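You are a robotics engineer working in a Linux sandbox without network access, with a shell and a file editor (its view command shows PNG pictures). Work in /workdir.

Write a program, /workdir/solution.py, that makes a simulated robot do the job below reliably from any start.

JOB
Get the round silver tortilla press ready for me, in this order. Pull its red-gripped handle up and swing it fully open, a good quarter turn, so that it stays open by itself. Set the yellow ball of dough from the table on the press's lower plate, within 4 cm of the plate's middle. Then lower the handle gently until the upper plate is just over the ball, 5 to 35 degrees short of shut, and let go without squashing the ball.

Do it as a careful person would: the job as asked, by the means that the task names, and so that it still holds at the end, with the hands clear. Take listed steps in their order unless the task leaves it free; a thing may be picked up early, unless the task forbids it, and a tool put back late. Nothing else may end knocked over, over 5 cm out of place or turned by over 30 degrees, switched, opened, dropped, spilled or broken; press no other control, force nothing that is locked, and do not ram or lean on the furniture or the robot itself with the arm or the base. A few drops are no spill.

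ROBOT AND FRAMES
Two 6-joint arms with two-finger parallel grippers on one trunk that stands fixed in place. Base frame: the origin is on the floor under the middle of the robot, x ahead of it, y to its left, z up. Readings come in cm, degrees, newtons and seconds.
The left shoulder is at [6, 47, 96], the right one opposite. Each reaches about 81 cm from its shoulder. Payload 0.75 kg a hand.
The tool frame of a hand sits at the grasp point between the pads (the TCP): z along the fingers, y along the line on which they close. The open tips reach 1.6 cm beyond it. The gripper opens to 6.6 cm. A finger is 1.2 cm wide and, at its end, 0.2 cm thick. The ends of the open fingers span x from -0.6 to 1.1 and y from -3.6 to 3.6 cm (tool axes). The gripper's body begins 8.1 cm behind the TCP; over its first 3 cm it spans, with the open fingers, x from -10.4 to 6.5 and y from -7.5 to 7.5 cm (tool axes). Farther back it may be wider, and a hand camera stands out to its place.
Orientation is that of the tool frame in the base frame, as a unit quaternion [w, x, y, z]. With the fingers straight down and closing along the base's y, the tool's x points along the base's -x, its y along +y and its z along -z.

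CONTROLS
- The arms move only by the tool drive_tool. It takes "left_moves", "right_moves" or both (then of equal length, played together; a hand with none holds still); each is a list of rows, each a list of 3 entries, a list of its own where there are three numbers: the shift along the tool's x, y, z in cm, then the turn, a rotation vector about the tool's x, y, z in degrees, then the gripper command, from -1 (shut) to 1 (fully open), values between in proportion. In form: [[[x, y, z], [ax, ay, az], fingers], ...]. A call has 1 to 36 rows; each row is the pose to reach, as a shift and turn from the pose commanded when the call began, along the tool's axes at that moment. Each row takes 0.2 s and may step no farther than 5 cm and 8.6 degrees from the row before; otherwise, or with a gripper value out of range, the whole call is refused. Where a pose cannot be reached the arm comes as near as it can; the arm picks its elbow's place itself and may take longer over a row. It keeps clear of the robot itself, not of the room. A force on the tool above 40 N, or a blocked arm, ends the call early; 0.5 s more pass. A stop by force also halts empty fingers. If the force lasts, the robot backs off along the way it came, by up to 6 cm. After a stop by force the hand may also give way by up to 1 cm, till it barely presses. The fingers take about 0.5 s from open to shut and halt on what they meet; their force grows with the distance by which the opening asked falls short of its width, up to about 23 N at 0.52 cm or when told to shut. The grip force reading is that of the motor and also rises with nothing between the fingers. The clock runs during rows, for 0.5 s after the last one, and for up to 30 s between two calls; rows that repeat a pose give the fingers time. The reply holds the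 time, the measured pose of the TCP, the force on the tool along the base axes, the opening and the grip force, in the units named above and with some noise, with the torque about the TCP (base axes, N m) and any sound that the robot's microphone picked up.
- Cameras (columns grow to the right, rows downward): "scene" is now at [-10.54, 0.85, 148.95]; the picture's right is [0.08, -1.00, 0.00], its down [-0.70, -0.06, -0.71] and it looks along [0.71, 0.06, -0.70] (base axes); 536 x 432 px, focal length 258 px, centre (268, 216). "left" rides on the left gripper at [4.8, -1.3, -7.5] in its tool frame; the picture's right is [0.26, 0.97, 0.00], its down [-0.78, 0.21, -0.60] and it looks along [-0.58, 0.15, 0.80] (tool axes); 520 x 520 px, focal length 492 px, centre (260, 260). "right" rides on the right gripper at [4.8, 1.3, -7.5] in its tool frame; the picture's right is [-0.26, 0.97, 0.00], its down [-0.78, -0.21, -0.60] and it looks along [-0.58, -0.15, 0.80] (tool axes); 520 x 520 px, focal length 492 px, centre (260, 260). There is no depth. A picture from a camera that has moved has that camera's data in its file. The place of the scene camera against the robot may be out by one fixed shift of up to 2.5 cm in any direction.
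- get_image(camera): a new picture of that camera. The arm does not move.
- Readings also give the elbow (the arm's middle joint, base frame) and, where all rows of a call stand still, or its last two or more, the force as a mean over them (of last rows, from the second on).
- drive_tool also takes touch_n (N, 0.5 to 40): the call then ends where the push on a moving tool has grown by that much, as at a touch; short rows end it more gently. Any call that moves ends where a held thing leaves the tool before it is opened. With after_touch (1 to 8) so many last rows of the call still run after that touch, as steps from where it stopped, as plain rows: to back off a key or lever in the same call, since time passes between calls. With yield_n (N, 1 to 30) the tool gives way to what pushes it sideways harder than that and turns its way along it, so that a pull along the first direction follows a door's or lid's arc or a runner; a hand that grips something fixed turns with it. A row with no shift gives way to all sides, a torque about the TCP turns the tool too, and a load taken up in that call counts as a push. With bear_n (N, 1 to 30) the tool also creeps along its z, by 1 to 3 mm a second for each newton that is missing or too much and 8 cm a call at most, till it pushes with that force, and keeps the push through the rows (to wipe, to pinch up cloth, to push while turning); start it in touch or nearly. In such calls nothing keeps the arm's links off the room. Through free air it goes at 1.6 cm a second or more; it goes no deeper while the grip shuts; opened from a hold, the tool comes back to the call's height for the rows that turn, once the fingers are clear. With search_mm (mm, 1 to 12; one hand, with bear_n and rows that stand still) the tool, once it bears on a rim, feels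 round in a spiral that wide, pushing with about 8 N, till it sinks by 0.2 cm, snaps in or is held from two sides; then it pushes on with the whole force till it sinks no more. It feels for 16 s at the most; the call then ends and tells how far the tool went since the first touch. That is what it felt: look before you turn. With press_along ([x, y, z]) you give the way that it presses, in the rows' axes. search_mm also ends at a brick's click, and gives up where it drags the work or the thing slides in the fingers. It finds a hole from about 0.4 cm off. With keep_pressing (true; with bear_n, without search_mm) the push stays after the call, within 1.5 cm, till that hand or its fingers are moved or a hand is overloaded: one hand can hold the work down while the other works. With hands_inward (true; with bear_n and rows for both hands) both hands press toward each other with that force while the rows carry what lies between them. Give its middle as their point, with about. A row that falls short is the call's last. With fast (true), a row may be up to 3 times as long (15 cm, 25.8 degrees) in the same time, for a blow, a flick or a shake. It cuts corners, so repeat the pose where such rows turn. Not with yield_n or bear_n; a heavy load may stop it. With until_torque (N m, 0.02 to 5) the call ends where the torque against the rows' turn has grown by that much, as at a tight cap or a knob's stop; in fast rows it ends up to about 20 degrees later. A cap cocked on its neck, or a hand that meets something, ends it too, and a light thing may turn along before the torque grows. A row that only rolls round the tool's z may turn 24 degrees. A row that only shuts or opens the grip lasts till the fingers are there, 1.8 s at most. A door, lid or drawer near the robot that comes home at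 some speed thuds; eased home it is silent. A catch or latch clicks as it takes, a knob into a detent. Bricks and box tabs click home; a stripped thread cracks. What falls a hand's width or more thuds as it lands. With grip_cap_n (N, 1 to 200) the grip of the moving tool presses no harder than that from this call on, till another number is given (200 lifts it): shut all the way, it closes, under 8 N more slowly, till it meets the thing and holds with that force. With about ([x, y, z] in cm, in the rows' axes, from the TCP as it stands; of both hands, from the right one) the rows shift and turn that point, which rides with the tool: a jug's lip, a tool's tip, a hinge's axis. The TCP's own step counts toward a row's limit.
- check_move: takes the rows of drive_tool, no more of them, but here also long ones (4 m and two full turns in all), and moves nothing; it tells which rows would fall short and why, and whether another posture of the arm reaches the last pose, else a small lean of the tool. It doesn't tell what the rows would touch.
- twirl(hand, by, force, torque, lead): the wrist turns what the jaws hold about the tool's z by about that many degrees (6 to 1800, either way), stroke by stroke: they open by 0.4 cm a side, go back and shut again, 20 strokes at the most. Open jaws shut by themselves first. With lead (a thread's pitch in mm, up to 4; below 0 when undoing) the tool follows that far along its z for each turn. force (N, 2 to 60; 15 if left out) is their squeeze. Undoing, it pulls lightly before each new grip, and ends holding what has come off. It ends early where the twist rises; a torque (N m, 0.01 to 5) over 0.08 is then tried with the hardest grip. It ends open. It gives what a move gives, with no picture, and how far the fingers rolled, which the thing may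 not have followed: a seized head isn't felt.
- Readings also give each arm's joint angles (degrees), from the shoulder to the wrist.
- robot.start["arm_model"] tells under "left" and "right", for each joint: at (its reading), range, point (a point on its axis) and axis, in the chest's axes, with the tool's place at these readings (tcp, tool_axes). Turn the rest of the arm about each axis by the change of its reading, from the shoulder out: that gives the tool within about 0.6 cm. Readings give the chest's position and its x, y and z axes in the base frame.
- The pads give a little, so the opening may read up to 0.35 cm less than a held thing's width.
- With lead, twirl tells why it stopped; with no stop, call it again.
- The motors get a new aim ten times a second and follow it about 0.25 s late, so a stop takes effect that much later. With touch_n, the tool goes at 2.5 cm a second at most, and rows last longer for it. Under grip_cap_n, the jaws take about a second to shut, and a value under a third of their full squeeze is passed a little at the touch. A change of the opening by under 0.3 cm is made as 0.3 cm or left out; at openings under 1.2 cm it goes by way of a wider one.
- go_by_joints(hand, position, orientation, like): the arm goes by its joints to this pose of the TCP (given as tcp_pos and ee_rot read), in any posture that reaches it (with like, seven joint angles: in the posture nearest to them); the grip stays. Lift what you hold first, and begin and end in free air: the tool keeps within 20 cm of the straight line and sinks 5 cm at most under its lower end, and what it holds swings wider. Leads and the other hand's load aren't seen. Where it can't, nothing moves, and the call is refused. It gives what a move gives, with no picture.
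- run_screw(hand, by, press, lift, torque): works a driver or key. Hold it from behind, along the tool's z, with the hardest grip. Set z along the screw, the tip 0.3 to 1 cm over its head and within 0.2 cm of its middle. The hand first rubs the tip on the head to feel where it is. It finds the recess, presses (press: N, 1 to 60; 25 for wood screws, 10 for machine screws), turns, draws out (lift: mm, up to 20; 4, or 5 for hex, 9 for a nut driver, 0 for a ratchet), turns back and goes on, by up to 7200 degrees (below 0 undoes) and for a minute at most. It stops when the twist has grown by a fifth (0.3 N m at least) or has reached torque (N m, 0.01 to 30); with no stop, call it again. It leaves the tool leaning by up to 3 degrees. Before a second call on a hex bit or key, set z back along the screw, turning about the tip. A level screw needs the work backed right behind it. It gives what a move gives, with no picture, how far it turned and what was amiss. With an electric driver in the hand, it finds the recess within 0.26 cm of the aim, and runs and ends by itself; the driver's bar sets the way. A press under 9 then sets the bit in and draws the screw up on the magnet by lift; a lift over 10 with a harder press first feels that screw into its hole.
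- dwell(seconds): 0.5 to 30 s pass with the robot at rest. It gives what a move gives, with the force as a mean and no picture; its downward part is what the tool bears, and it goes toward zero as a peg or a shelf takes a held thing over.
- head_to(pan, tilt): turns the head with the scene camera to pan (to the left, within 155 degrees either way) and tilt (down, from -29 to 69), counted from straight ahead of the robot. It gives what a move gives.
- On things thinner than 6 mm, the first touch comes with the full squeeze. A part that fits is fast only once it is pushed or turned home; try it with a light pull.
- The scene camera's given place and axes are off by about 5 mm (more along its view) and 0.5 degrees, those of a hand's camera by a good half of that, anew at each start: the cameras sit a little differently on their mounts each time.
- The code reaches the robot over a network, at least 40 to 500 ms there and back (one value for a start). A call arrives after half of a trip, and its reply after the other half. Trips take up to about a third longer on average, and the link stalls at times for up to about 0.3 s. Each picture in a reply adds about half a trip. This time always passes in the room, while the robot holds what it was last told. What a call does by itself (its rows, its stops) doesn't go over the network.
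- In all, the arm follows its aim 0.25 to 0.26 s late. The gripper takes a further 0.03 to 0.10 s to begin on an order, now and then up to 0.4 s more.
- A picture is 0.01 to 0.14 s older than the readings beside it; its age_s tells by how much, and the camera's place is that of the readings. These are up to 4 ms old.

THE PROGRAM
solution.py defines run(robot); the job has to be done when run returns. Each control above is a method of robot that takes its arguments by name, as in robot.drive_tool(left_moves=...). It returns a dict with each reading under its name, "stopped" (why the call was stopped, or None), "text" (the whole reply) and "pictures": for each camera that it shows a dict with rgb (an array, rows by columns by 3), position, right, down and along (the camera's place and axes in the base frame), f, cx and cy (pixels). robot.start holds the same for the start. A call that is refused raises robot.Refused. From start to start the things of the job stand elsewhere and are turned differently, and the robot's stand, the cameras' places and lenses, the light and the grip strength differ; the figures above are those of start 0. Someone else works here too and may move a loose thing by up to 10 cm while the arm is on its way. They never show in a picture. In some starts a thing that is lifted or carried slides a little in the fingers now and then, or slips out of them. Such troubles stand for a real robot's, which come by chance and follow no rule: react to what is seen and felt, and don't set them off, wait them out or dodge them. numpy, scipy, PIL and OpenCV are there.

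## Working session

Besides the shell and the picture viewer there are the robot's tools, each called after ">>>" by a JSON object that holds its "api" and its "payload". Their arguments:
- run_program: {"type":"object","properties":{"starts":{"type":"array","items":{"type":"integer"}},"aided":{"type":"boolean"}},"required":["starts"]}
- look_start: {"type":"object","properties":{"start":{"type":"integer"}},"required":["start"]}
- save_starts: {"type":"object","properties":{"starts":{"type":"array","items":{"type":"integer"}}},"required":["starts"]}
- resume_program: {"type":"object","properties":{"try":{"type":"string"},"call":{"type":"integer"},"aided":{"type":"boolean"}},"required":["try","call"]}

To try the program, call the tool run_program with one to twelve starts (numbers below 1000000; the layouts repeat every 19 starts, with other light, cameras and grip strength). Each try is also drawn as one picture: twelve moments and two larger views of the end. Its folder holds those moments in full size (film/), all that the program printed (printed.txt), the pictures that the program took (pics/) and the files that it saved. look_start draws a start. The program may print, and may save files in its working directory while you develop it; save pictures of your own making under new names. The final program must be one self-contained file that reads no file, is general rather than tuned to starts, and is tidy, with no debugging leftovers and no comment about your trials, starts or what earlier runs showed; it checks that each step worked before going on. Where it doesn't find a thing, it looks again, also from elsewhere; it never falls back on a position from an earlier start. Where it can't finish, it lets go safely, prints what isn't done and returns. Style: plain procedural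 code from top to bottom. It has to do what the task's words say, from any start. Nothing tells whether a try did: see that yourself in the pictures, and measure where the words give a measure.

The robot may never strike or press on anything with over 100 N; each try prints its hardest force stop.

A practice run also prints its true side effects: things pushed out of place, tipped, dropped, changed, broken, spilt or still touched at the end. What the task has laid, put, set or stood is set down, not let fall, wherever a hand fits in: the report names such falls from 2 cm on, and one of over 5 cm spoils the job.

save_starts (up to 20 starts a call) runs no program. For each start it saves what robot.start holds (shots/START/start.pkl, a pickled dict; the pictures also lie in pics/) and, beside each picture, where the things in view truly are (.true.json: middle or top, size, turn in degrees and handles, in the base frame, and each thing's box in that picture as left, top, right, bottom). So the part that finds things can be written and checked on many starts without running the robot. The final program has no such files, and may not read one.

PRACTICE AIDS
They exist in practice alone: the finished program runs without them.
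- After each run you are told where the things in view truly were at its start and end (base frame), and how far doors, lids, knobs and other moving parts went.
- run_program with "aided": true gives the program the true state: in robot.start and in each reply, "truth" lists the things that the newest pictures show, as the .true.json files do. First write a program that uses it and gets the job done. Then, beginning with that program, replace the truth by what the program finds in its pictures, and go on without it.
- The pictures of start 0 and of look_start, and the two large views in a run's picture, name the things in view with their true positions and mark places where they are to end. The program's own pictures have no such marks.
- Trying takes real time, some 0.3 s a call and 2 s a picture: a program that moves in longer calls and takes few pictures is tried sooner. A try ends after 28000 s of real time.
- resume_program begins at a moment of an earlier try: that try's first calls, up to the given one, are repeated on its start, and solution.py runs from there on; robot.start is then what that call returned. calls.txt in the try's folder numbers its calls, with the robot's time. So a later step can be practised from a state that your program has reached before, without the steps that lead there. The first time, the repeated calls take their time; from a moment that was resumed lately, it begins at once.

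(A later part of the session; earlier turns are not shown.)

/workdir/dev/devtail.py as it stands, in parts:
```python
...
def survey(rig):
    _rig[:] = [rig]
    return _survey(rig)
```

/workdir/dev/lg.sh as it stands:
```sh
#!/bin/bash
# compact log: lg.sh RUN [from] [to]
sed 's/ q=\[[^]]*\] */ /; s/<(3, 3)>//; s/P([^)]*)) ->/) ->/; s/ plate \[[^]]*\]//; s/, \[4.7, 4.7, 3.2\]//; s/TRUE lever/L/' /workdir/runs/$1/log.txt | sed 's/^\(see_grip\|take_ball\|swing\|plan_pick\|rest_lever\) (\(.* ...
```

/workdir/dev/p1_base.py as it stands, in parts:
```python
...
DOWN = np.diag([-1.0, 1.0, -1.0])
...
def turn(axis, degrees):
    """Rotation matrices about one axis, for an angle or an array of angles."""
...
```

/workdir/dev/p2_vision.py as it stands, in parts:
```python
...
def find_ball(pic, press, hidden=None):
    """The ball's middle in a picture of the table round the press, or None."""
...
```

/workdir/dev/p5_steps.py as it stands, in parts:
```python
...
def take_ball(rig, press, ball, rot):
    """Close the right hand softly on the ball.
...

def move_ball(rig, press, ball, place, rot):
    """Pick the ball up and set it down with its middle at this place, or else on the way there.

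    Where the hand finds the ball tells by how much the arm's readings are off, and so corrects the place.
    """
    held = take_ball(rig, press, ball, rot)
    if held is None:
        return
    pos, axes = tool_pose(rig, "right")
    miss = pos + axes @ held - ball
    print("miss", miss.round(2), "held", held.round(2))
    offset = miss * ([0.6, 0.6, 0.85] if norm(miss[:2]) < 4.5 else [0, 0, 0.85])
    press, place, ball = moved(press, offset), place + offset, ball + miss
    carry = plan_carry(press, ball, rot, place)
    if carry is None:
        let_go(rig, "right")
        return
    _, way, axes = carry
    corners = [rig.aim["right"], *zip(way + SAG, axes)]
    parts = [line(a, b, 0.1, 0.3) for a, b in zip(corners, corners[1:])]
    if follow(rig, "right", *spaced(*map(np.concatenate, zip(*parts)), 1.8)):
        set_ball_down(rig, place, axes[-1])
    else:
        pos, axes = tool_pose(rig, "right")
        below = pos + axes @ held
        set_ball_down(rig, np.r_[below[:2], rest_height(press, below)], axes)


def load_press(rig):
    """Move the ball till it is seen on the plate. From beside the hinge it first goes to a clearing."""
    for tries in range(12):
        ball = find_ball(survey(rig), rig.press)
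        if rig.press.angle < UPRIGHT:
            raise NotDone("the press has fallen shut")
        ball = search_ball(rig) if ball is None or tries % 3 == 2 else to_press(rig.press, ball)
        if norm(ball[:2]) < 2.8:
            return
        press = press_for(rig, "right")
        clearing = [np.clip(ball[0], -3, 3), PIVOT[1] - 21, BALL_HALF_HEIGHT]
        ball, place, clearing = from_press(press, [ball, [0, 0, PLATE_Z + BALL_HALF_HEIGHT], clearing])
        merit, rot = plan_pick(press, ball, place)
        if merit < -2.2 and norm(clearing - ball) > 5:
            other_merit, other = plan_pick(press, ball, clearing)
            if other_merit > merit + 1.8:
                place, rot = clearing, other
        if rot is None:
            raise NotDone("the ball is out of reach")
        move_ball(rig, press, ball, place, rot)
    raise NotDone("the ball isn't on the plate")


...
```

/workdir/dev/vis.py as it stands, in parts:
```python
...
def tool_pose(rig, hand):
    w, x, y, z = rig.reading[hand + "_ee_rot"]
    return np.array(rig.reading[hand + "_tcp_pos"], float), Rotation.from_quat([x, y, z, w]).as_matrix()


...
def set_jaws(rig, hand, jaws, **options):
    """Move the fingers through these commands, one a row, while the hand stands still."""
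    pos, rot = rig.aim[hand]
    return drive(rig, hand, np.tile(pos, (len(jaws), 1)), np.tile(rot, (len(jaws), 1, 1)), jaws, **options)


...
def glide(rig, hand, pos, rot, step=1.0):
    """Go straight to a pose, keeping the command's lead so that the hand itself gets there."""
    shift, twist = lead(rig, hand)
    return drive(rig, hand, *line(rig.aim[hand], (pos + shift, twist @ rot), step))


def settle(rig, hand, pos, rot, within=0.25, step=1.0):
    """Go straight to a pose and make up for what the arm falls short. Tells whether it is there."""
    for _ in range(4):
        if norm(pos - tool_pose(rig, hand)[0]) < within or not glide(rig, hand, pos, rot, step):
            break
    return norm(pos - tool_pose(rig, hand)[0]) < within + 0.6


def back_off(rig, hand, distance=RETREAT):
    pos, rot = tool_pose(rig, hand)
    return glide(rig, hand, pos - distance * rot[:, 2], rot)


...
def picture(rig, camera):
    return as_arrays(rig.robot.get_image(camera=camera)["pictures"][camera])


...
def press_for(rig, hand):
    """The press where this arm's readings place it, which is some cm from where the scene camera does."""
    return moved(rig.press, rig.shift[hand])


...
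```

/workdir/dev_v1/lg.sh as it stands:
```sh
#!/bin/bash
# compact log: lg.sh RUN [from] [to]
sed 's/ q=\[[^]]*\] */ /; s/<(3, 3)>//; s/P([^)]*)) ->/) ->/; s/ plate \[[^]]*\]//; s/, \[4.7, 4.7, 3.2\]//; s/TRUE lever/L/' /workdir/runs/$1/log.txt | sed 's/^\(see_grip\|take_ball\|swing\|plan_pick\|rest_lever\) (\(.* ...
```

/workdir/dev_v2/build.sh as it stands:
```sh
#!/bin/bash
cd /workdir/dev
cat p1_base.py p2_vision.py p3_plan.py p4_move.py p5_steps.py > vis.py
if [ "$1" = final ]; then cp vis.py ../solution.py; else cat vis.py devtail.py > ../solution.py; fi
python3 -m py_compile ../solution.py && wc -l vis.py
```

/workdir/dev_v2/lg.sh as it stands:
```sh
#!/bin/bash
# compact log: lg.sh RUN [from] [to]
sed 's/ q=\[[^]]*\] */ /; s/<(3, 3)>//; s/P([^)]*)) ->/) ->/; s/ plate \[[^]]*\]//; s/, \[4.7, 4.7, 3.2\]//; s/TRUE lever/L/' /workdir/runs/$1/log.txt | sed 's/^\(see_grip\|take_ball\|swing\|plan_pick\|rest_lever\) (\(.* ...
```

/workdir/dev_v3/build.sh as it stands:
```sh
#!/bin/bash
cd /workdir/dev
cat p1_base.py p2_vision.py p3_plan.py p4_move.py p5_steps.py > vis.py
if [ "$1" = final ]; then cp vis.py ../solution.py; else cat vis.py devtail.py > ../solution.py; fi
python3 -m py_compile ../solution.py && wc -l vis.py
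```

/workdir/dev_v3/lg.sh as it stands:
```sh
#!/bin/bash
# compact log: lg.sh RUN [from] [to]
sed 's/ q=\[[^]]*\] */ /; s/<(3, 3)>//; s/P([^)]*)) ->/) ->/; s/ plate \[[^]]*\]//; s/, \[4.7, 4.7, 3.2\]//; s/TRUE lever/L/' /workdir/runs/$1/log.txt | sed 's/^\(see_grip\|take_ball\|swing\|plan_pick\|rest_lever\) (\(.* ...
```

>>> {"api": "run_program", "payload": {"starts": [19,9,3,12], "aided": true}}

```text
start 19: the program ran to its end; ended at 251 s after 120 calls; force stops 0; side effects: none; picture: runs/014_start19/film.png
truly, at the start (base frame, cm): tortilla press lever middle [43.0, 1.6, 80.6], turned to -0.0 degrees (shut 0.0, open 105.0); masa ball middle [50.5, -34.7, 77.6], turned 137.0 degrees; tortilla press plate top [43.0, 0.0, 78.8], turned -180.0 degrees; tortilla press middle [43.0, -0.2, 79.5], turned -180.0 degrees
truly, at the end (base frame, cm): tortilla press lever middle [43.0, 1.1, 83.6], turned to 14.8 degrees (shut 0.0, open 105.0); masa ball middle [44.3, 1.3, 80.4], turned 123.0 degrees; tortilla press plate top [43.0, 0.0, 78.8], turned -180.0 degrees
truly, parts that move: tortilla press lever turns from 0 (shut) to 105 (open) degrees: -0 at the start, -0 to 105 on the way, 14.8 at the end
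Done: the ball is on the plate and the handle rests 13 degrees short of shut.

start 9: the program ran to its end; ended at 306 s after 156 calls; force stops 0; side effects: none; picture: runs/014_start9/film.png
truly, at the start (base frame, cm): tortilla press lever middle [48.0, -3.4, 80.6], turned to -0.0 degrees (shut 0.0, open 105.0); masa ball middle [43.6, -39.2, 77.6], turned -28.0 degrees; tortilla press plate top [48.0, -5.0, 78.8], turned 180.0 degrees
truly, at the end (base frame, cm): tortilla press lever middle [48.0, -4.1, 84.2], turned to 17.8 degrees (shut 0.0, open 105.0)
truly, parts that move: tortilla press lever turns from 0 (shut) to 105 (open) degrees: -0 at the start, -0 to 105 on the way, 17.8 at the end
Done: the ball is on the plate and the handle rests 18 degrees short of shut.

start 3: the program ran to its end; ended at 279 s after 139 calls; force stops 0; side effects: none; picture: runs/014_start3/film.png
truly, at the start (base frame, cm): tortilla press lever middle [33.0, 1.6, 80.6], turned to -0.0 degrees (shut 0.0, open 105.0); masa ball middle [41.1, -18.2, 77.6], turned 54.0 degrees; tortilla press plate top [33.0, 0.0, 78.8], turned 180.0 degrees; tortilla press middle [33.0, -0.2, 79.5], turned 180.0 degrees; dried corn canister middle [52.0, -63.5, 81.5], turned -90.0 degrees; spoon middle [53.0, -49.0, 76.4], turned -180.0 degrees
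truly, at the end (base frame, cm): tortilla press lever middle [33.0, 1.0, 83.8], turned to 15.6 degrees (shut 0.0, open 105.0); masa ball middle [33.4, 0.7, 80.4], turned 61.0 degrees; spoon middle [53.0, -49.0, 76.4], turned -180.0 degrees; dried corn canister middle [52.0, -63.5, 81.5], turned -90.0 degrees; plantain chunk middle [55.7, 46.6, 78.7], turned 90.0 degrees; plantain chunk middle [58.0, 50.7, 78.7], turned 90.0 degrees; orange half middle [54.0, 27.5, 78.9], turned 90.0 degrees; side plate middle [58.0, 48.0, 76.6], turned 90.0 degrees; plantain chunk middle [60.4, 46.7, 78.7], turned 90.0 degrees; side plate middle [57.0, -34.0, 76.6], turned 90.0 degrees
truly, parts that move: tortilla press lever turns from 0 (shut) to 105 (open) degrees: -0 at the start, -0 to 105 on the way, 15.6 at the end
Done: the ball is on the plate and the handle rests 14 degrees short of shut.

start 12: the program ran to its end; ended at 244 s after 123 calls; force stops 0; side effects: none; picture: runs/014_start12/film.png
truly, at the start (base frame, cm): tortilla press lever middle [33.0, 1.6, 80.6], turned to -0.0 degrees (shut 0.0, open 105.0); masa ball middle [37.4, -28.6, 77.6], turned 148.0 degrees; tortilla press plate top [33.0, 0.0, 78.8], turned 180.0 degrees; tortilla press middle [33.0, -0.2, 79.5], turned 180.0 degrees; dried corn canister middle [52.0, -63.5, 81.5], turned -90.0 degrees; spoon middle [53.0, -49.0, 76.4], turned -180.0 degrees; orange half middle [54.0, 18.5, 78.9], turned 90.0 degrees
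truly, at the end (base frame, cm): tortilla press lever middle [33.0, 1.0, 83.8], turned to 15.9 degrees (shut 0.0, open 105.0); masa ball middle [33.4, 0.5, 80.3], turned 165.0 degrees; spoon middle [53.0, -49.0, 76.4], turned -180.0 degrees; plantain chunk middle [55.7, 46.6, 78.7], turned 90.0 degrees; dried corn canister middle [52.0, -63.5, 81.5], turned -90.0 degrees; plantain chunk middle [58.0, 50.7, 78.7], turned 90.0 degrees; orange half middle [54.0, 27.5, 78.9], turned 90.0 degrees; side plate middle [58.0, 48.0, 76.6], turned 90.0 degrees; plantain chunk middle [60.4, 46.7, 78.7], turned 90.0 degrees
truly, parts that move: tortilla press lever turns from 0 (shut) to 105 (open) degrees: -0 at the start, -0 to 105 on the way, 15.9 at the end
Done: the ball is on the plate and the handle rests 16 degrees short of shut.
```

```bash
cd /workdir/dev && for r in 014_start19 014_start9; do echo == $r; ./lg.sh $r | sed -n '/^plan_pick/,/^choose_hold/p' | grep -v "^settle\|^travel" | cut -c1-170; done
```

```text
== 014_start19
plan_pick ( [53.66, -34.72, 78.12] [45.79, 0.8, 80.92]) -> (-0.80 )
   #44 t=108.5 right n=17 p=[41.6, -34.37, 84.03] F=[-6.4, -1.8, 4.5] w=6.59 g=0.1 
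   #45 pic right | L (105.0, [43.0, -10.3, 80.0], [43.0, -20.3, 104.6]) ball ([50.5, -34.7, 77.6], 0)
see_ball ( [53.66, -34.72, 78.12] 5.00) -> [52.39, -35.6, 78.88]
   #46 t=111.0 right n=7 p=[47.6, -35.67, 81.81] F=[-10.8, -3.7, 5.3] w=6.59 g=0.1 
   #47 pic right | L (105.0, [43.0, -10.3, 80.0], [43.0, -20.3, 104.6]) ball ([50.5, -34.7, 77.6], 0)
see_ball ( [52.39, -35.6, 78.88] 2.00) -> [52.38, -35.57, 78.48]
   #48 t=113.3 right n=4 p=[50.87, -35.44, 80.33] F=[-11.3, -3.4, 4.8] w=6.59 g=0.1 
   #49 pic right | L (105.0, [43.0, -10.3, 80.0], [43.0, -20.3, 104.6]) ball ([50.5, -34.7, 77.6], 0)
see_ball ( [52.38, -35.57, 78.48] 1.00) -> [52.4, -35.56, 78.3]
   #50 t=114.9 right n=2 p=[51.93, -35.49, 78.86] F=[-8.9, -2.1, 8.3] w=6.59 g=0.0 
   #51 t=119.2 right n=10 p=[52.1, -35.64, 78.85] F=[-5.8, -3.1, 5.5] w=4.45 g=4.7 
   #52 pic right | L (105.0, [43.0, -10.3, 80.0], [43.0, -20.3, 104.6]) ball ([50.6, -34.9, 77.6], 0)
see_ball ( [52.47, -35.65, 78.08] 1.00) -> [52.26, -35.65, 78.46]
ball_in_hand () -> [0.17, -0.0, 0.38]
take_ball (  [53.66, -34.72, 78.12] ) -> [0.17, -0.0, 0.38]
PRINT miss [-1.41 -0.92  0.34] held [ 0.17 -0.    0.38]
   #53 t=125.4 right n=22 p=[34.32, -7.18, 84.2] F=[-3.7, -13.1, 3.0] w=4.45 g=4.4 
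   #54 t=128.1 right n=9 p=[44.59, 0.34, 84.33] F=[-10.4, -21.7, 3.0] w=4.41 g=3.7 
   #55 pic right | L (105.0, [43.0, -10.3, 80.0], [43.0, -20.3, 104.6]) ball ([44.0, 1.7, 83.7], 4)
see_ball ( [44.95, 0.27, 83.56] 1.00) -> [44.82, 0.3, 83.86]
ball_in_hand () -> [0.18, 0.0, 0.49]
   #56 t=129.7 right n=2 p=[44.72, 0.41, 83.11] F=[-11.3, -22.6, 3.2] w=4.41 g=3.5 
   #57 pic right | L (105.0, [43.0, -10.3, 80.0], [43.0, -20.3, 104.6]) ball ([44.1, 1.7, 82.5], 5)
see_ball ( [45.07, 0.33, 82.34] 1.00) -> [44.84, 0.48, 82.76]
ball_in_hand () -> [0.18, 0.1, 0.32]
   #58 t=131.8 right n=4 p=[44.94, 0.45, 82.66] F=[1.6, 3.4, 4.1] w=4.41 g=3.8 
   #59 t=133.1 right n=3 p=[44.8, 0.13, 81.94] F=[0.9, 5.0, 3.9] w=4.41 g=4.0 
   #60 t=135.5 right n=5 p=[44.81, 0.07, 81.88] F=[-3.0, -4.2, 3.5] w=6.59 g=0.0 
   #61 t=137.6 right n=7 p=[40.04, 0.48, 84.44] F=[9.4, 22.9, -7.5] w=6.59 g=0.0 
set_ball_down ( [44.95, 0.25, 81.21] ) -> None
   #62 t=142.8 right n=22 p=[30.85, -39.08, 111.05] F=[11.1, 5.0, 6.9] w=6.59 g=0.2 
   #63 t=144.2 right n=3 p=[29.45, -45.24, 110.29] F=[11.3, 1.3, 6.2] w=6.59 g=0.1 
   #64 pic scene | L (105.0, [43.0, -10.3, 80.0], [43.0, -20.3, 104.6]) ball ([44.3, 1.3, 80.4], 0)
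find_press () -> P([43.8, 1.66, 76.0] yaw -0.4 ang 105.6 [])
find_ball () -> None
   #65 t=149.7 right n=19 p=[28.26, -3.61, 104.98] F=[-9.4, -17.7, -8.6] w=6.59 g=0.0 
   #66 pic right | L (105.0, [43.0, -10.3, 80.0], [43.0, -20.3, 104.6]) ball ([44.3, 1.3, 80.4], 0)
locate_press () -> P([42.8, -2.35, 76.0] yaw -0.4 ang 105.6 [])
find_ball (P([42.8, -2.35, 76.0] yaw -0.4 ang 105.6 []) <(520, 520)>) -> [43.53, -0.37, 80.4]
search_ball () -> [0.72, 1.98, 4.4]
choose_hold ( 83.00 ()) -> (right (90.00 10.00 0.00 0.00 0.00))
== 014_start9
plan_pick ( [43.95, -40.31, 76.03] [47.97, -5.27, 78.83]) -> (-0.66 )
   #42 t=96.9 right n=22 p=[37.5, -43.22, 92.73] F=[2.2, 2.3, 5.6] w=6.6 g=0.1 
   #43 t=99.0 right n=8 p=[40.97, -39.71, 89.51] F=[-12.0, -4.1, 0.0] w=6.6 g=0.1 
   #44 pic right | L (105.0, [48.0, -15.3, 80.0], [48.0, -25.3, 104.6]) ball ([43.6, -39.2, 77.6], 0)
see_ball ( [43.95, -40.31, 76.03] 5.00) -> [43.14, -38.93, 77.36]
   #45 t=101.3 right n=8 p=[41.44, -37.89, 82.91] F=[3.2, 0.2, 4.2] w=6.6 g=0.1 
   #46 t=102.1 right n=1 p=[40.97, -38.18, 82.38] F=[1.7, 2.2, 4.3] w=6.6 g=0.1 
   #47 pic right | L (105.0, [48.0, -15.3, 80.0], [48.0, -25.3, 104.6]) ball ([43.6, -39.2, 77.6], 0)
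see_ball ( [43.14, -38.93, 77.36] 2.00) -> [42.78, -39.65, 77.16]
   #48 t=103.6 right n=4 p=[41.22, -39.12, 78.9] F=[3.4, 2.1, 4.6] w=6.6 g=0.1 
   #49 pic right | L (105.0, [48.0, -15.3, 80.0], [48.0, -25.3, 104.6]) ball ([43.6, -39.2, 77.6], 0)
see_ball ( [42.78, -39.65, 77.16] 1.00) -> [42.78, -40.01, 77.19]
   #50 t=104.8 right n=2 p=[41.53, -40.21, 77.31] F=[-10.3, -2.8, 6.8] w=6.6 g=0.1 
   #51 t=105.5 right n=1 p=[41.99, -39.95, 77.5] F=[-8.8, -3.9, 4.7] w=6.6 g=0.0 
   #52 t=109.7 right n=10 p=[42.31, -39.76, 77.6] F=[-4.6, -1.1, 3.7] w=4.5 g=3.5 
   #53 pic right | L (105.0, [48.0, -15.3, 80.0], [48.0, -25.3, 104.6]) ball ([43.7, -39.1, 77.6], 0)
see_ball ( [42.99, -39.94, 77.12] 1.00) -> [42.9, -39.95, 77.2]
ball_in_hand () -> [0.28, 0.03, 0.68]
take_ball (  [43.95, -40.31, 76.03] ) -> [0.28, 0.03, 0.68]
PRINT miss [-1.06  0.36  1.18] held [0.28 0.03 0.68]
   #54 t=113.9 right n=22 p=[37.47, -28.44, 79.75] F=[-1.6, -2.0, 1.3] w=2.41 g=0.1 stopped in row 10 (right hand): the held thing left the tool; the commanded pose is no
ball_in_hand () -> None
ball_in_hand () -> None
   #55 t=115.4 right n=5 p=[35.47, -27.48, 82.38] F=[7.8, 9.0, -8.1] w=0.04 g=0.0 
   #56 t=117.2 right n=5 p=[35.4, -27.47, 82.44] F=[6.1, 7.1, -6.7] w=6.6 g=0.1 
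   #57 t=119.4 right n=8 p=[31.65, -26.24, 87.95] F=[-0.7, -3.9, -10.3] w=6.6 g=0.0 
set_ball_down ( [38.01, -28.73, 77.03] ) -> None
   #58 t=124.4 right n=22 p=[29.48, -41.98, 105.62] F=[-0.2, 0.5, -9.6] w=6.6 g=0.1 
   #59 t=126.1 right n=6 p=[29.07, -45.11, 109.97] F=[0.2, -0.3, -9.0] w=6.6 g=0.0 
   #60 pic scene | L (105.0, [48.0, -15.3, 80.0], [48.0, -25.3, 104.6]) ball ([41.4, -32.0, 77.6], 0)
find_press () -> P([49.33, -5.2, 76.0] yaw 0.4 ang 104.6 [])
find_ball () -> [42.81, -32.66, 77.6]
plan_pick ( [41.47, -32.76, 76.03] [47.99, -5.29, 78.83]) -> (-0.52 )
   #61 t=137.2 right n=22 p=[37.03, -34.0, 94.52] F=[1.2, 1.8, 7.4] w=6.6 g=0.1 
   #62 t=139.3 right n=8 p=[39.01, -32.02, 89.99] F=[2.4, 3.0, 6.6] w=6.6 g=0.0 
   #63 pic right | L (105.0, [48.0, -15.3, 80.0], [48.0, -25.3, 104.6]) ball ([41.4, -32.0, 77.6], 0)
see_ball ( [41.47, -32.76, 76.03] 5.00) -> [40.66, -31.86, 77.15]
   #64 t=141.7 right n=8 p=[38.6, -30.97, 82.33] F=[1.7, 3.7, 5.7] w=6.6 g=0.1 
   #65 t=142.4 right n=1 p=[38.41, -31.25, 82.14] F=[3.6, 3.3, 3.2] w=6.6 g=0.1 
   #66 pic right | L (105.0, [48.0, -15.3, 80.0], [48.0, -25.3, 104.6]) ball ([41.4, -32.0, 77.6], 0)
see_ball ( [40.66, -31.86, 77.15] 2.00) -> [40.67, -32.56, 77.09]
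   #67 t=144.0 right n=4 p=[39.1, -32.08, 78.9] F=[1.8, 4.0, 5.0] w=6.6 g=0.0 
   #68 pic right | L (105.0, [48.0, -15.3, 80.0], [48.0, -25.3, 104.6]) ball ([41.4, -32.0, 77.6], 0)
see_ball ( [40.67, -32.56, 77.09] 1.00) -> [40.72, -32.79, 77.18]
   #69 t=145.3 right n=2 p=[39.47, -32.96, 77.28] F=[-9.0, -5.8, 6.7] w=6.6 g=0.1 
   #70 t=146.1 right n=1 p=[40.06, -32.76, 77.48] F=[-8.6, -4.6, 3.7] w=6.6 g=0.0 
   #71 t=150.2 right n=10 p=[40.18, -32.63, 77.5] F=[-5.2, -3.4, 2.9] w=4.46 g=4.8 
   #72 pic right | L (105.0, [48.0, -15.3, 80.0], [48.0, -25.3, 104.6]) ball ([41.5, -32.0, 77.7], 0)
see_ball ( [40.86, -32.81, 77.01] 1.00) -> [40.84, -32.84, 77.23]
ball_in_hand () -> [0.41, 0.04, 0.62]
take_ball (  [41.47, -32.76, 76.03] ) -> [0.41, 0.04, 0.62]
PRINT miss [-0.63 -0.08  1.2 ] held [0.41 0.04 0.62]
   #73 t=154.1 right n=22 p=[35.61, -21.42, 80.39] F=[-1.8, -3.7, 0.5] w=2.66 g=0.1 stopped in row 10 (right hand): the held thing left the tool; the commanded pose is no
ball_in_hand () -> None
ball_in_hand () -> None
   #74 t=155.4 right n=4 p=[33.52, -20.58, 83.06] F=[7.3, 10.2, -7.0] w=0.02 g=0.1 
   #75 t=157.4 right n=5 p=[33.39, -20.61, 83.07] F=[5.5, 10.2, -6.8] w=6.6 g=0.1 
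   #76 t=159.6 right n=8 p=[29.72, -19.56, 88.45] F=[0.1, -3.2, -9.0] w=6.6 g=0.1 
set_ball_down ( [36.24, -21.7, 77.05] ) -> None
   #77 t=164.6 right n=22 p=[29.89, -40.68, 105.52] F=[-0.3, 0.4, -10.4] w=6.6 g=0.1 
   #78 t=166.5 right n=7 p=[29.19, -44.97, 109.99] F=[0.8, 0.4, -10.0] w=6.6 g=0.1 
   #79 pic scene | L (105.0, [48.0, -15.3, 80.0], [48.0, -25.3, 104.6]) ball ([38.0, -23.4, 77.6], 0)
find_press () -> P([49.33, -5.18, 76.0] yaw 0.4 ang 104.6 [])
find_ball () -> [39.35, -24.04, 77.6]
   #80 t=171.0 right n=15 p=[37.54, -14.03, 105.2] F=[-14.0, -13.7, -10.0] w=6.6 g=0.1 
   #81 pic right | L (105.0, [48.0, -15.3, 80.0], [48.0, -25.3, 104.6]) ball ([38.0, -23.4, 77.6], 0)
locate_press () -> P([47.2, -3.14, 76.0] yaw 0.4 ang 104.6 [])
find_ball (P([47.2, -3.14, 76.0] yaw 0.4 ang 104.6 []) <(520, 520)>) -> None
   #82 t=173.9 right n=9 p=[36.3, -24.67, 104.5] F=[13.0, 10.9, 4.2] w=6.6 g=0.0 
   #83 pic right | L (105.0, [48.0, -15.3, 80.0], [48.0, -25.3, 104.6]) ball ([38.0, -23.4, 77.6], 0)
locate_press () -> P([45.55, -3.53, 76.0] yaw 0.4 ang 104.6 [])
find_ball (P([45.55, -3.53, 76.0] yaw 0.4 ang 104.6 []) <(520, 520)>) -> [37.75, -21.73, 77.6]
search_ball () -> [-7.92, -18.15, 1.6]
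plan_pick ( [40.2, -23.47, 76.03] [48.0, -5.27, 78.83]) -> (-0.31 )
   #84 t=182.6 right n=22 p=[35.39, -25.59, 91.63] F=[2.2, 2.6, 6.8] w=6.6 g=0.0 
   #85 t=184.7 right n=8 p=[37.25, -23.68, 89.63] F=[-9.1, -9.5, 0.8] w=6.6 g=0.1 
   #86 pic right | L (105.0, [48.0, -15.3, 80.0], [48.0, -25.3, 104.6]) ball ([38.0, -23.4, 77.6], 0)
see_ball ( [40.2, -23.47, 76.03] 5.00) -> [37.27, -23.41, 77.32]
   #87 t=187.1 right n=8 p=[35.5, -22.97, 82.93] F=[3.4, 2.5, 4.1] w=6.6 g=0.1 
   #88 t=188.0 right n=1 p=[34.9, -23.3, 82.3] F=[3.0, 3.0, 5.7] w=6.6 g=0.0 
   #89 pic right | L (105.0, [48.0, -15.3, 80.0], [48.0, -25.3, 104.6]) ball ([38.0, -23.4, 77.6], 0)
see_ball ( [37.27, -23.41, 77.32] 2.00) -> [37.36, -24.11, 77.05]
   #90 t=189.6 right n=4 p=[35.75, -23.93, 78.87] F=[2.7, 4.8, 3.9] w=6.6 g=0.0 
   #91 pic right | L (105.0, [48.0, -15.3, 80.0], [48.0, -25.3, 104.6]) ball ([38.0, -23.4, 77.6], 0)
see_ball ( [37.36, -24.11, 77.05] 1.00) -> [37.48, -24.33, 77.16]
   #92 t=190.8 right n=2 p=[36.37, -24.9, 77.34] F=[-7.4, -6.7, 7.6] w=6.6 g=0.2 
   #93 t=191.7 right n=1 p=[36.73, -24.46, 77.47] F=[-6.9, -8.5, 5.3] w=6.6 g=0.1 
   #94 t=195.5 right n=10 p=[36.87, -24.28, 77.56] F=[-3.8, -4.3, 5.3] w=4.48 g=4.5 
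   #95 pic right | L (105.0, [48.0, -15.3, 80.0], [48.0, -25.3, 104.6]) ball ([38.0, -23.4, 77.6], 0)
see_ball ( [37.57, -24.27, 77.08] 1.00) -> [37.55, -24.32, 77.15]
ball_in_hand () -> [0.32, 0.05, 0.73]
take_ball (  [40.2, -23.47, 76.03] ) -> [0.32, 0.05, 0.73]
PRINT miss [-2.64 -0.85  1.12] held [0.32 0.05 0.73]
   #96 t=201.1 right n=21 p=[45.54, -6.01, 82.55] F=[-11.4, -15.1, 3.5] w=4.46 g=4.5 
   #97 pic right | L (105.0, [48.0, -15.3, 80.0], [48.0, -25.3, 104.6]) ball ([46.4, -5.6, 82.6], 2)
see_ball ( [46.24, -6.02, 82.07] 1.00) -> [46.27, -6.03, 81.96]
ball_in_hand () -> [0.25, 0.01, 0.9]
   #98 t=202.3 right n=1 p=[45.76, -5.66, 81.85] F=[-9.4, -13.4, 3.1] w=4.46 g=4.4 
   #99 pic right | L (105.0, [48.0, -15.3, 80.0], [48.0, -25.3, 104.6]) ball ([46.6, -5.2, 81.9], 3)
see_ball ( [46.46, -5.67, 81.36] 1.00) -> [46.5, -5.64, 81.22]
ball_in_hand () -> [0.25, -0.02, 0.95]
   #100 t=204.0 right n=4 p=[45.91, -5.46, 81.33] F=[0.3, 2.7, 4.2] w=4.46 g=4.7 
   #101 t=205.1 right n=2 p=[45.69, -5.82, 80.68] F=[2.7, 5.4, 3.0] w=4.46 g=4.3 
   #102 t=206.1 right n=1 p=[45.59, -6.05, 80.58] F=[-4.9, -8.3, 1.0] w=4.46 g=4.6 
   #103 t=207.0 right n=2 p=[45.58, -6.03, 80.72] F=[-9.9, -16.0, 1.1] w=4.46 g=5.1 
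   #104 t=209.0 right n=5 p=[45.62, -5.86, 80.76] F=[-4.1, -8.6, 0.8] w=6.56 g=0.0 
   #105 t=210.9 right n=7 p=[41.78, -5.79, 85.29] F=[10.5, 17.2, -6.9] w=6.56 g=0.0 
set_ball_down ( [46.41, -5.78, 79.78] ) -> None
   #106 t=216.0 right n=22 p=[34.54, -35.73, 103.67] F=[0.4, 0.0, -9.6] w=6.56 g=0.1 
   #107 t=218.7 right n=11 p=[29.24, -45.05, 109.98] F=[-0.5, 0.8, -8.3] w=6.56 g=0.1 
   #108 pic scene | L (105.0, [48.0, -15.3, 80.0], [48.0, -25.3, 104.6]) ball ([46.4, -5.5, 80.4], 0)
find_press () -> P([49.32, -5.18, 76.0] yaw 0.4 ang 104.6 [])
find_ball () -> [47.45, -5.86, 80.4]
choose_hold ( 83.00 ()) -> (right (90.00 10.00 0.00 0.00 0.00))
```

```bash
cd /workdir/dev && python3 - <<'E'
s=open('p5_steps.py').read()
s=s.replace('''    """Pick the ball up and set it down with its middle at this place, or else on the way there.

    Where the hand finds the ball tells by how much the arm's readings are off, and so corrects the place.
    """
    held = take_ball(rig, press, ball, rot)
    if held is None:
        return
    pos, axes''','''    """Carry the held ball from where it was expected and set it down at a place, or else on the way there.

    Where the hand has found the ball tells by how much the arm's readings are off, and so corrects the place.
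    """
    pos, axes''')
s=s.replace("def move_ball(rig, press, ball, place, rot):","def carry_ball(rig, press, ball, place, rot, held):")
s=s.replace('''    for tries in range(12):
        ball = find_ball(survey(rig), rig.press)''','''    misses = 0
    for _ in range(14):
        ball = find_ball(survey(rig), rig.press)''')
s=s.replace("if ball is None or tries % 3 == 2 else","if ball is None or misses % 3 == 2 else")
s=s.replace('''        move_ball(rig, press, ball, place, rot)
''','''        held = take_ball(rig, press, ball, rot)
        misses = misses + 1 if held is None else 0
        if held is not None:
            carry_ball(rig, press, ball, place, rot, held)
''')
open('p5_steps.py','w').write(s)
E
cat >> devtail.py <<'E'
_TIP = False
_open_press = open_press
def open_press(rig):
    if _TIP:
        ball = find_ball(survey(rig), rig.press); press = press_for(rig, "right")
        rot = turn("z", 20) @ turn("y", 20) @ DOWN
        held = take_ball(rig, press, ball, rot)
        pos, axes = tool_pose(rig, "right"); ball = pos + axes @ held
        rot2 = turn("z", 20) @ turn("y", -50) @ DOWN
        glide(rig, "right", pos + [0, 0, 4], rot)
        glide(rig, "right", ball + [0, 0, 4] - rot2 @ held, rot2)
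        settle(rig, "right", ball + [0, 0, 0.9] - rot2 @ held, rot2, 0.2, 0.3)
        set_jaws(rig, "right", [0.6, 0.8, 1, 1, 1]); back_off(rig, "right"); picture(rig, "right")
    _open_press(rig)
E
sed -i 's/^_TIP = False/_TIP = True/' devtail.py; ./build.sh
```

```text
1181 vis.py
```

>>> {"api": "run_program", "payload": {"starts": [0,7], "aided": true}}

```text
start 0: the program ran to its end; ended at 294 s after 128 calls; force stops 0; side effects: none; picture: runs/015_start0/film.png
truly, at the start (base frame, cm): tortilla press lever middle [43.0, 1.6, 80.6], turned to -0.0 degrees (shut 0.0, open 105.0); masa ball middle [50.5, -34.7, 77.6], turned 137.0 degrees; tortilla press plate top [43.0, 0.0, 78.8], turned -180.0 degrees; tortilla press middle [43.0, -0.2, 79.5], turned -180.0 degrees
truly, at the end (base frame, cm): tortilla press lever middle [43.0, 0.8, 84.5], turned to 19.4 degrees (shut 0.0, open 105.0); masa ball middle [43.4, 1.3, 81.0], turned 109.0 degrees
truly, parts that move: tortilla press lever turns from 0 (shut) to 105 (open) degrees: -0 at the start, -0 to 105 on the way, 19.4 at the end
Done: the ball is on the plate and the handle rests 19 degrees short of shut.

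start 7: the program ran to its end; ended at 284 s after 131 calls; force stops 0; side effects: none; picture: runs/015_start7/film.png
truly, at the start (base frame, cm): tortilla press lever middle [38.0, 6.6, 80.6], turned to -0.0 degrees (shut 0.0, open 105.0); masa ball middle [41.9, -21.6, 77.6], turned 24.0 degrees; tortilla press plate top [38.0, 5.0, 78.8], turned 180.0 degrees; tortilla press middle [38.0, 4.8, 79.5], turned 180.0 degrees
truly, at the end (base frame, cm): tortilla press lever middle [38.0, 5.8, 84.4], turned to 18.6 degrees (shut 0.0, open 105.0); masa ball middle [37.4, 6.9, 81.0], turned 48.0 degrees; dried corn canister middle [57.0, -58.5, 81.5], turned -90.0 degrees; spoon middle [58.0, -44.0, 76.4], turned -180.0 degrees; plantain chunk middle [60.7, 51.6, 78.7], turned 90.0 degrees
truly, parts that move: tortilla press lever turns from 0 (shut) to 105 (open) degrees: -0 at the start, -0 to 105 on the way, 18.6 at the end
Done: the ball is on the plate and the handle rests 18 degrees short of shut.
```

```bash
cd /workdir/dev; grep -n "^_TIP" devtail.py; for r in 015_start0 015_start7; do echo == $r; ./lg.sh $r | sed -n '/^plan_pick/,$p' | grep -v "^settle\|^travel" | cut -c1-170 | sed -n '1,45p'; ./lg.sh $r | grep "PRINT ride"; done; python3 pk.py 4 390 $(ls ../runs/015_start0/locate_ball_*.pkl | tail -6) $(ls ../runs/015_start7/locate_ball_*.pkl | tail -6)
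```

```text
70:_TIP = True
== 015_start0
plan_pick ( [51.43, -35.59, 78.17] [44.59, 0.65, 80.97]) -> (-0.78 )
   #60 t=150.6 right n=19 p=[39.5, -35.76, 84.82] F=[-9.7, -3.6, 5.5] w=6.61 g=0.1 
   #61 pic right | L (105.0, [43.0, -10.3, 80.0], [43.0, -20.3, 104.6]) ball ([48.7, -35.2, 78.3], 70)
see_ball ( [51.43, -35.59, 78.17] 5.00) -> [50.51, -36.07, 79.68]
   #62 t=153.6 right n=7 p=[45.94, -36.05, 82.88] F=[-9.9, -2.6, 6.6] w=6.61 g=0.0 
   #63 pic right | L (105.0, [43.0, -10.3, 80.0], [43.0, -20.3, 104.6]) ball ([48.7, -35.2, 78.3], 70)
see_ball ( [50.51, -36.07, 79.68] 2.00) -> [50.65, -36.1, 79.26]
   #64 t=156.1 right n=4 p=[49.11, -35.99, 81.31] F=[-10.1, -2.2, 6.2] w=6.61 g=0.1 
   #65 pic right | L (105.0, [43.0, -10.3, 80.0], [43.0, -20.3, 104.6]) ball ([48.7, -35.2, 78.3], 70)
see_ball ( [50.65, -36.1, 79.26] 1.00) -> [50.69, -36.06, 79.1]
   #66 t=158.1 right n=2 p=[50.32, -36.07, 79.85] F=[-9.2, -2.0, 7.6] w=6.61 g=0.0 
   #67 t=162.7 right n=10 p=[50.55, -36.08, 79.85] F=[-4.1, -1.0, 6.5] w=4.3 g=2.3 
   #68 pic right | L (105.0, [43.0, -10.3, 80.0], [43.0, -20.3, 104.6]) ball ([48.7, -35.4, 78.3], 70)
see_ball ( [50.92, -36.08, 79.08] 1.00) -> [50.15, -36.0, 79.53]
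ball_in_hand () -> [0.5, 0.08, -0.07]
take_ball (  [51.43, -35.59, 78.17] ) -> [0.5, 0.08, -0.07]
PRINT miss [-1.28 -0.4   1.36] held [ 0.5   0.08 -0.07]
   #69 t=169.3 right n=22 p=[34.41, -8.38, 85.37] F=[-2.9, -14.6, 2.7] w=4.25 g=3.9 
   #70 t=172.0 right n=9 p=[43.85, 0.13, 85.88] F=[-10.0, -21.4, 2.0] w=4.25 g=3.2 
   #71 pic right | L (105.0, [43.0, -10.3, 80.0], [43.0, -20.3, 104.6]) ball ([43.0, 1.5, 84.9], 75)
see_ball ( [44.23, 0.04, 85.12] 1.00) -> [43.62, 0.31, 85.57]
ball_in_hand () -> [0.41, 0.12, 0.01]
   #72 t=174.1 right n=2 p=[44.12, 0.19, 84.08] F=[-10.0, -21.2, 4.1] w=4.25 g=3.6 
   #73 pic right | L (105.0, [43.0, -10.3, 80.0], [43.0, -20.3, 104.6]) ball ([43.3, 1.5, 83.1], 74)
see_ball ( [44.48, 0.1, 83.31] 1.00) -> [43.85, 0.33, 83.78]
ball_in_hand () -> [0.42, 0.07, -0.0]
   #74 t=176.5 right n=4 p=[44.16, 0.45, 83.07] F=[-3.1, -5.6, 4.1] w=4.25 g=3.9 
   #75 t=177.6 right n=1 p=[44.12, 0.28, 82.39] F=[3.6, 9.8, 1.2] w=4.25 g=3.9 
   #76 t=178.9 right n=2 p=[44.19, 0.12, 82.31] F=[5.9, 12.1, -1.5] w=4.25 g=3.7 
   #77 t=180.4 right n=3 p=[44.09, -0.02, 82.54] F=[-4.7, -12.9, -2.6] w=4.25 g=3.1 
   #78 t=182.5 right n=5 p=[44.12, 0.14, 82.85] F=[-5.0, -10.0, -1.8] w=6.55 g=0.0 
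   #79 t=184.8 right n=7 p=[39.12, 1.41, 86.3] F=[10.6, 23.7, -6.9] w=6.55 g=0.0 
set_ball_down ( [43.82, 0.41, 82.13] ) -> None
   #80 t=190.2 right n=22 p=[30.11, -39.22, 112.05] F=[10.1, 5.4, 6.5] w=6.55 g=0.0 
   #81 t=191.7 right n=3 p=[28.82, -45.01, 111.06] F=[10.7, 2.5, 6.2] w=6.55 g=0.1 
   #82 pic scene | L (105.0, [43.0, -10.3, 80.0], [43.0, -20.3, 104.6]) ball ([43.4, 1.3, 81.1], 70)
find_press () -> P([44.3, 2.49, 76.0] yaw 0.6 ang 105.8 [])
find_ball () -> [45.79, 3.83, 80.4]
choose_hold ( 83.00 ()) -> (right (90.00 10.00 0.00 0.00 0.00))
   #83 t=198.2 right n=22 p=[34.21, -27.27, 113.52] F=[0.4, 0.3, 5.5] w=6.55 g=0.0 
   #84 t=200.7 right n=8 p=[35.94, -22.63, 111.8] F=[-2.0, 1.1, 6.7] w=6.55 g=0.1 
   #85 pic right | L (105.0, [43.0, -10.3, 80.0], [43.0, -20.3, 104.6]) ball ([43.4, 1.3, 81.1], 70)
see_grip ( right  3.00) -> [45.07, -22.06, 104.71]
choose_hold ( 83.00 ((right (90.00 10.00 0.00 0.00 0.00) 0.50))) -> (right (90.00 10.00 0.00 0.00 0.00))
   #86 t=204.3 right n=9 p=[36.29, -24.64, 111.6] F=[-2.8, 1.4, 6.7] w=6.55 g=0.0 
PRINT ride 37.2 -0.29 -1.86 -0.2
PRINT ride 34.2 -0.29 -1.36 -0.21
PRINT ride 31.2 -0.27 -1.13 0.02
PRINT ride 28.2 -0.25 -1.29 0.47
PRINT ride 25.2 -0.23 -1.14 0.63
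PRINT ride 22.2 -0.24 -1.13 0.6
PRINT ride 19.2 0.28 -0.89 0.52
PRINT ride 16.2 1.59 -0.77 0.36
== 015_start7
plan_pick ( [42.71, -21.17, 76.71] [37.56, 7.79, 79.51]) -> (-1.52 )
   #59 t=143.1 right n=15 p=[32.18, -21.19, 84.67] F=[0.1, 2.2, 6.7] w=6.59 g=0.0 
   #60 pic right | L (105.0, [38.0, -5.3, 80.0], [38.0, -15.3, 104.6]) ball ([42.4, -22.7, 78.3], 70)
see_ball ( [42.71, -21.17, 76.71] 5.00) -> [42.39, -21.79, 78.72]
   #61 t=146.2 right n=7 p=[37.89, -22.1, 82.42] F=[-8.3, -8.4, 5.0] w=6.59 g=0.1 
   #62 t=147.2 right n=1 p=[38.47, -21.78, 82.64] F=[-8.9, -9.1, 4.4] w=6.59 g=0.1 
   #63 pic right | L (105.0, [38.0, -5.3, 80.0], [38.0, -15.3, 104.6]) ball ([42.4, -22.7, 78.3], 70)
see_ball ( [42.39, -21.79, 78.72] 2.00) -> [42.36, -21.86, 78.58]
   #64 t=149.5 right n=4 p=[41.15, -21.85, 80.86] F=[-9.4, -6.2, 6.8] w=6.59 g=0.1 
   #65 pic right | L (105.0, [38.0, -5.3, 80.0], [38.0, -15.3, 104.6]) ball ([42.4, -22.7, 78.3], 70)
see_ball ( [42.36, -21.86, 78.58] 1.00) -> [42.25, -21.88, 78.62]
   #66 t=151.5 right n=2 p=[42.01, -21.86, 79.37] F=[-8.5, -7.1, 6.4] w=6.59 g=0.1 
   #67 t=155.8 right n=10 p=[42.07, -21.77, 79.34] F=[-8.1, -6.7, 4.7] w=4.43 g=3.5 
   #68 pic right | L (105.0, [38.0, -5.3, 80.0], [38.0, -15.3, 104.6]) ball ([42.5, -22.6, 78.3], 70)
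see_ball ( [42.28, -21.76, 78.51] 1.00) -> [42.03, -21.77, 78.78]
ball_in_hand () -> [0.35, -0.01, 0.44]
take_ball (  [42.71, -21.17, 76.71] ) -> [0.35, -0.01, 0.44]
PRINT miss [-0.68 -0.61  2.07] held [ 0.35 -0.01  0.44]
   #69 t=162.5 right n=22 p=[28.68, 2.46, 83.57] F=[-5.2, -19.5, 2.4] w=4.32 g=3.5 
   #70 t=164.8 right n=7 p=[36.93, 6.95, 83.74] F=[-9.4, -24.6, 2.1] w=4.32 g=3.3 
   #71 pic right | L (105.0, [38.0, -5.3, 80.0], [38.0, -15.3, 104.6]) ball ([37.2, 6.4, 82.7], 69)
see_ball ( [37.15, 6.96, 82.91] 1.00) -> [36.83, 6.94, 83.37]
ball_in_hand () -> [0.29, 0.0, 0.25]
   #72 t=166.6 right n=1 p=[37.28, 7.46, 83.12] F=[-10.1, -24.0, 1.8] w=4.32 g=2.9 
   #73 pic right | L (105.0, [38.0, -5.3, 80.0], [38.0, -15.3, 104.6]) ball ([37.5, 7.0, 82.1], 70)
see_ball ( [37.49, 7.48, 82.29] 1.00) -> [37.27, 7.51, 82.65]
ball_in_hand () -> [0.27, 0.06, 0.38]
   #74 t=168.8 right n=3 p=[37.24, 7.57, 82.48] F=[2.4, 7.4, 3.8] w=4.32 g=4.2 
   #75 t=170.2 right n=2 p=[37.18, 7.38, 82.2] F=[1.9, 6.4, 3.0] w=4.32 g=2.9 
   #76 t=172.3 right n=5 p=[37.18, 7.33, 82.16] F=[-5.0, -13.8, 2.9] w=6.59 g=0.0 
   #77 t=174.8 right n=8 p=[33.25, 6.74, 85.59] F=[9.2, 26.0, -5.5] w=6.59 g=0.0 
set_ball_down ( [37.15, 7.42, 81.27] ) -> None
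   #78 t=180.2 right n=22 p=[31.19, -34.82, 111.94] F=[11.1, 7.5, 6.6] w=6.59 g=0.0 
   #79 t=182.0 right n=5 p=[29.41, -44.83, 110.46] F=[11.5, 1.4, 5.7] w=6.59 g=0.1 
   #80 pic scene | L (105.0, [38.0, -5.3, 80.0], [38.0, -15.3, 104.6]) ball ([37.4, 6.9, 81.1], 70)
find_press () -> P([36.9, 3.16, 76.0] yaw 0.3 ang 104.5 [])
find_ball () -> [36.86, 5.0, 80.4]
choose_hold ( 83.00 ()) -> (right (90.00 10.00 0.00 0.00 0.00))
   #81 t=188.8 right n=22 p=[28.71, -21.62, 111.15] F=[0.7, 0.9, 5.8] w=6.59 g=0.1 
   #82 t=191.4 right n=8 p=[29.71, -15.14, 109.79] F=[-1.7, 2.2, 5.8] w=6.59 g=0.1 
   #83 pic right | L (105.0, [38.0, -5.3, 80.0], [38.0, -15.3, 104.6]) ball ([37.4, 6.9, 81.1], 70)
see_grip ( right  3.00) -> [37.89, -13.34, 104.79]
choose_hold ( 83.00 ((right (90.00 10.00 0.00 0.00 0.00) 0.50))) -> (right (90.00 10.00 0.00 0.00 0.00))
   #84 t=193.7 right n=3 p=[29.69, -15.23, 109.66] F=[0.4, 10.2, -4.5] w=6.59 g=0.1 
   #85 pic right | L (105.0, [38.0, -5.3, 80.0], [38.0, -15.3, 104.6]) ball ([37.4, 6.9, 81.1], 70)
PRINT ride 37.8 -0.32 -2.0 -1.02
PRINT ride 34.8 -0.31 -1.62 -1.14
PRINT ride 31.8 -0.32 -1.23 -0.85
PRINT ride 28.8 -0.27 -0.9 -0.49
PRINT ride 25.8 -0.22 -1.04 -0.2
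PRINT ride 22.8 -0.19 -1.07 -0.02
PRINT ride 19.8 -0.2 -1.12 -0.03
PRINT ride 16.8 0.38 -0.9 0.29
PRINT ride 13.8 1.75 -1.09 0.35
```

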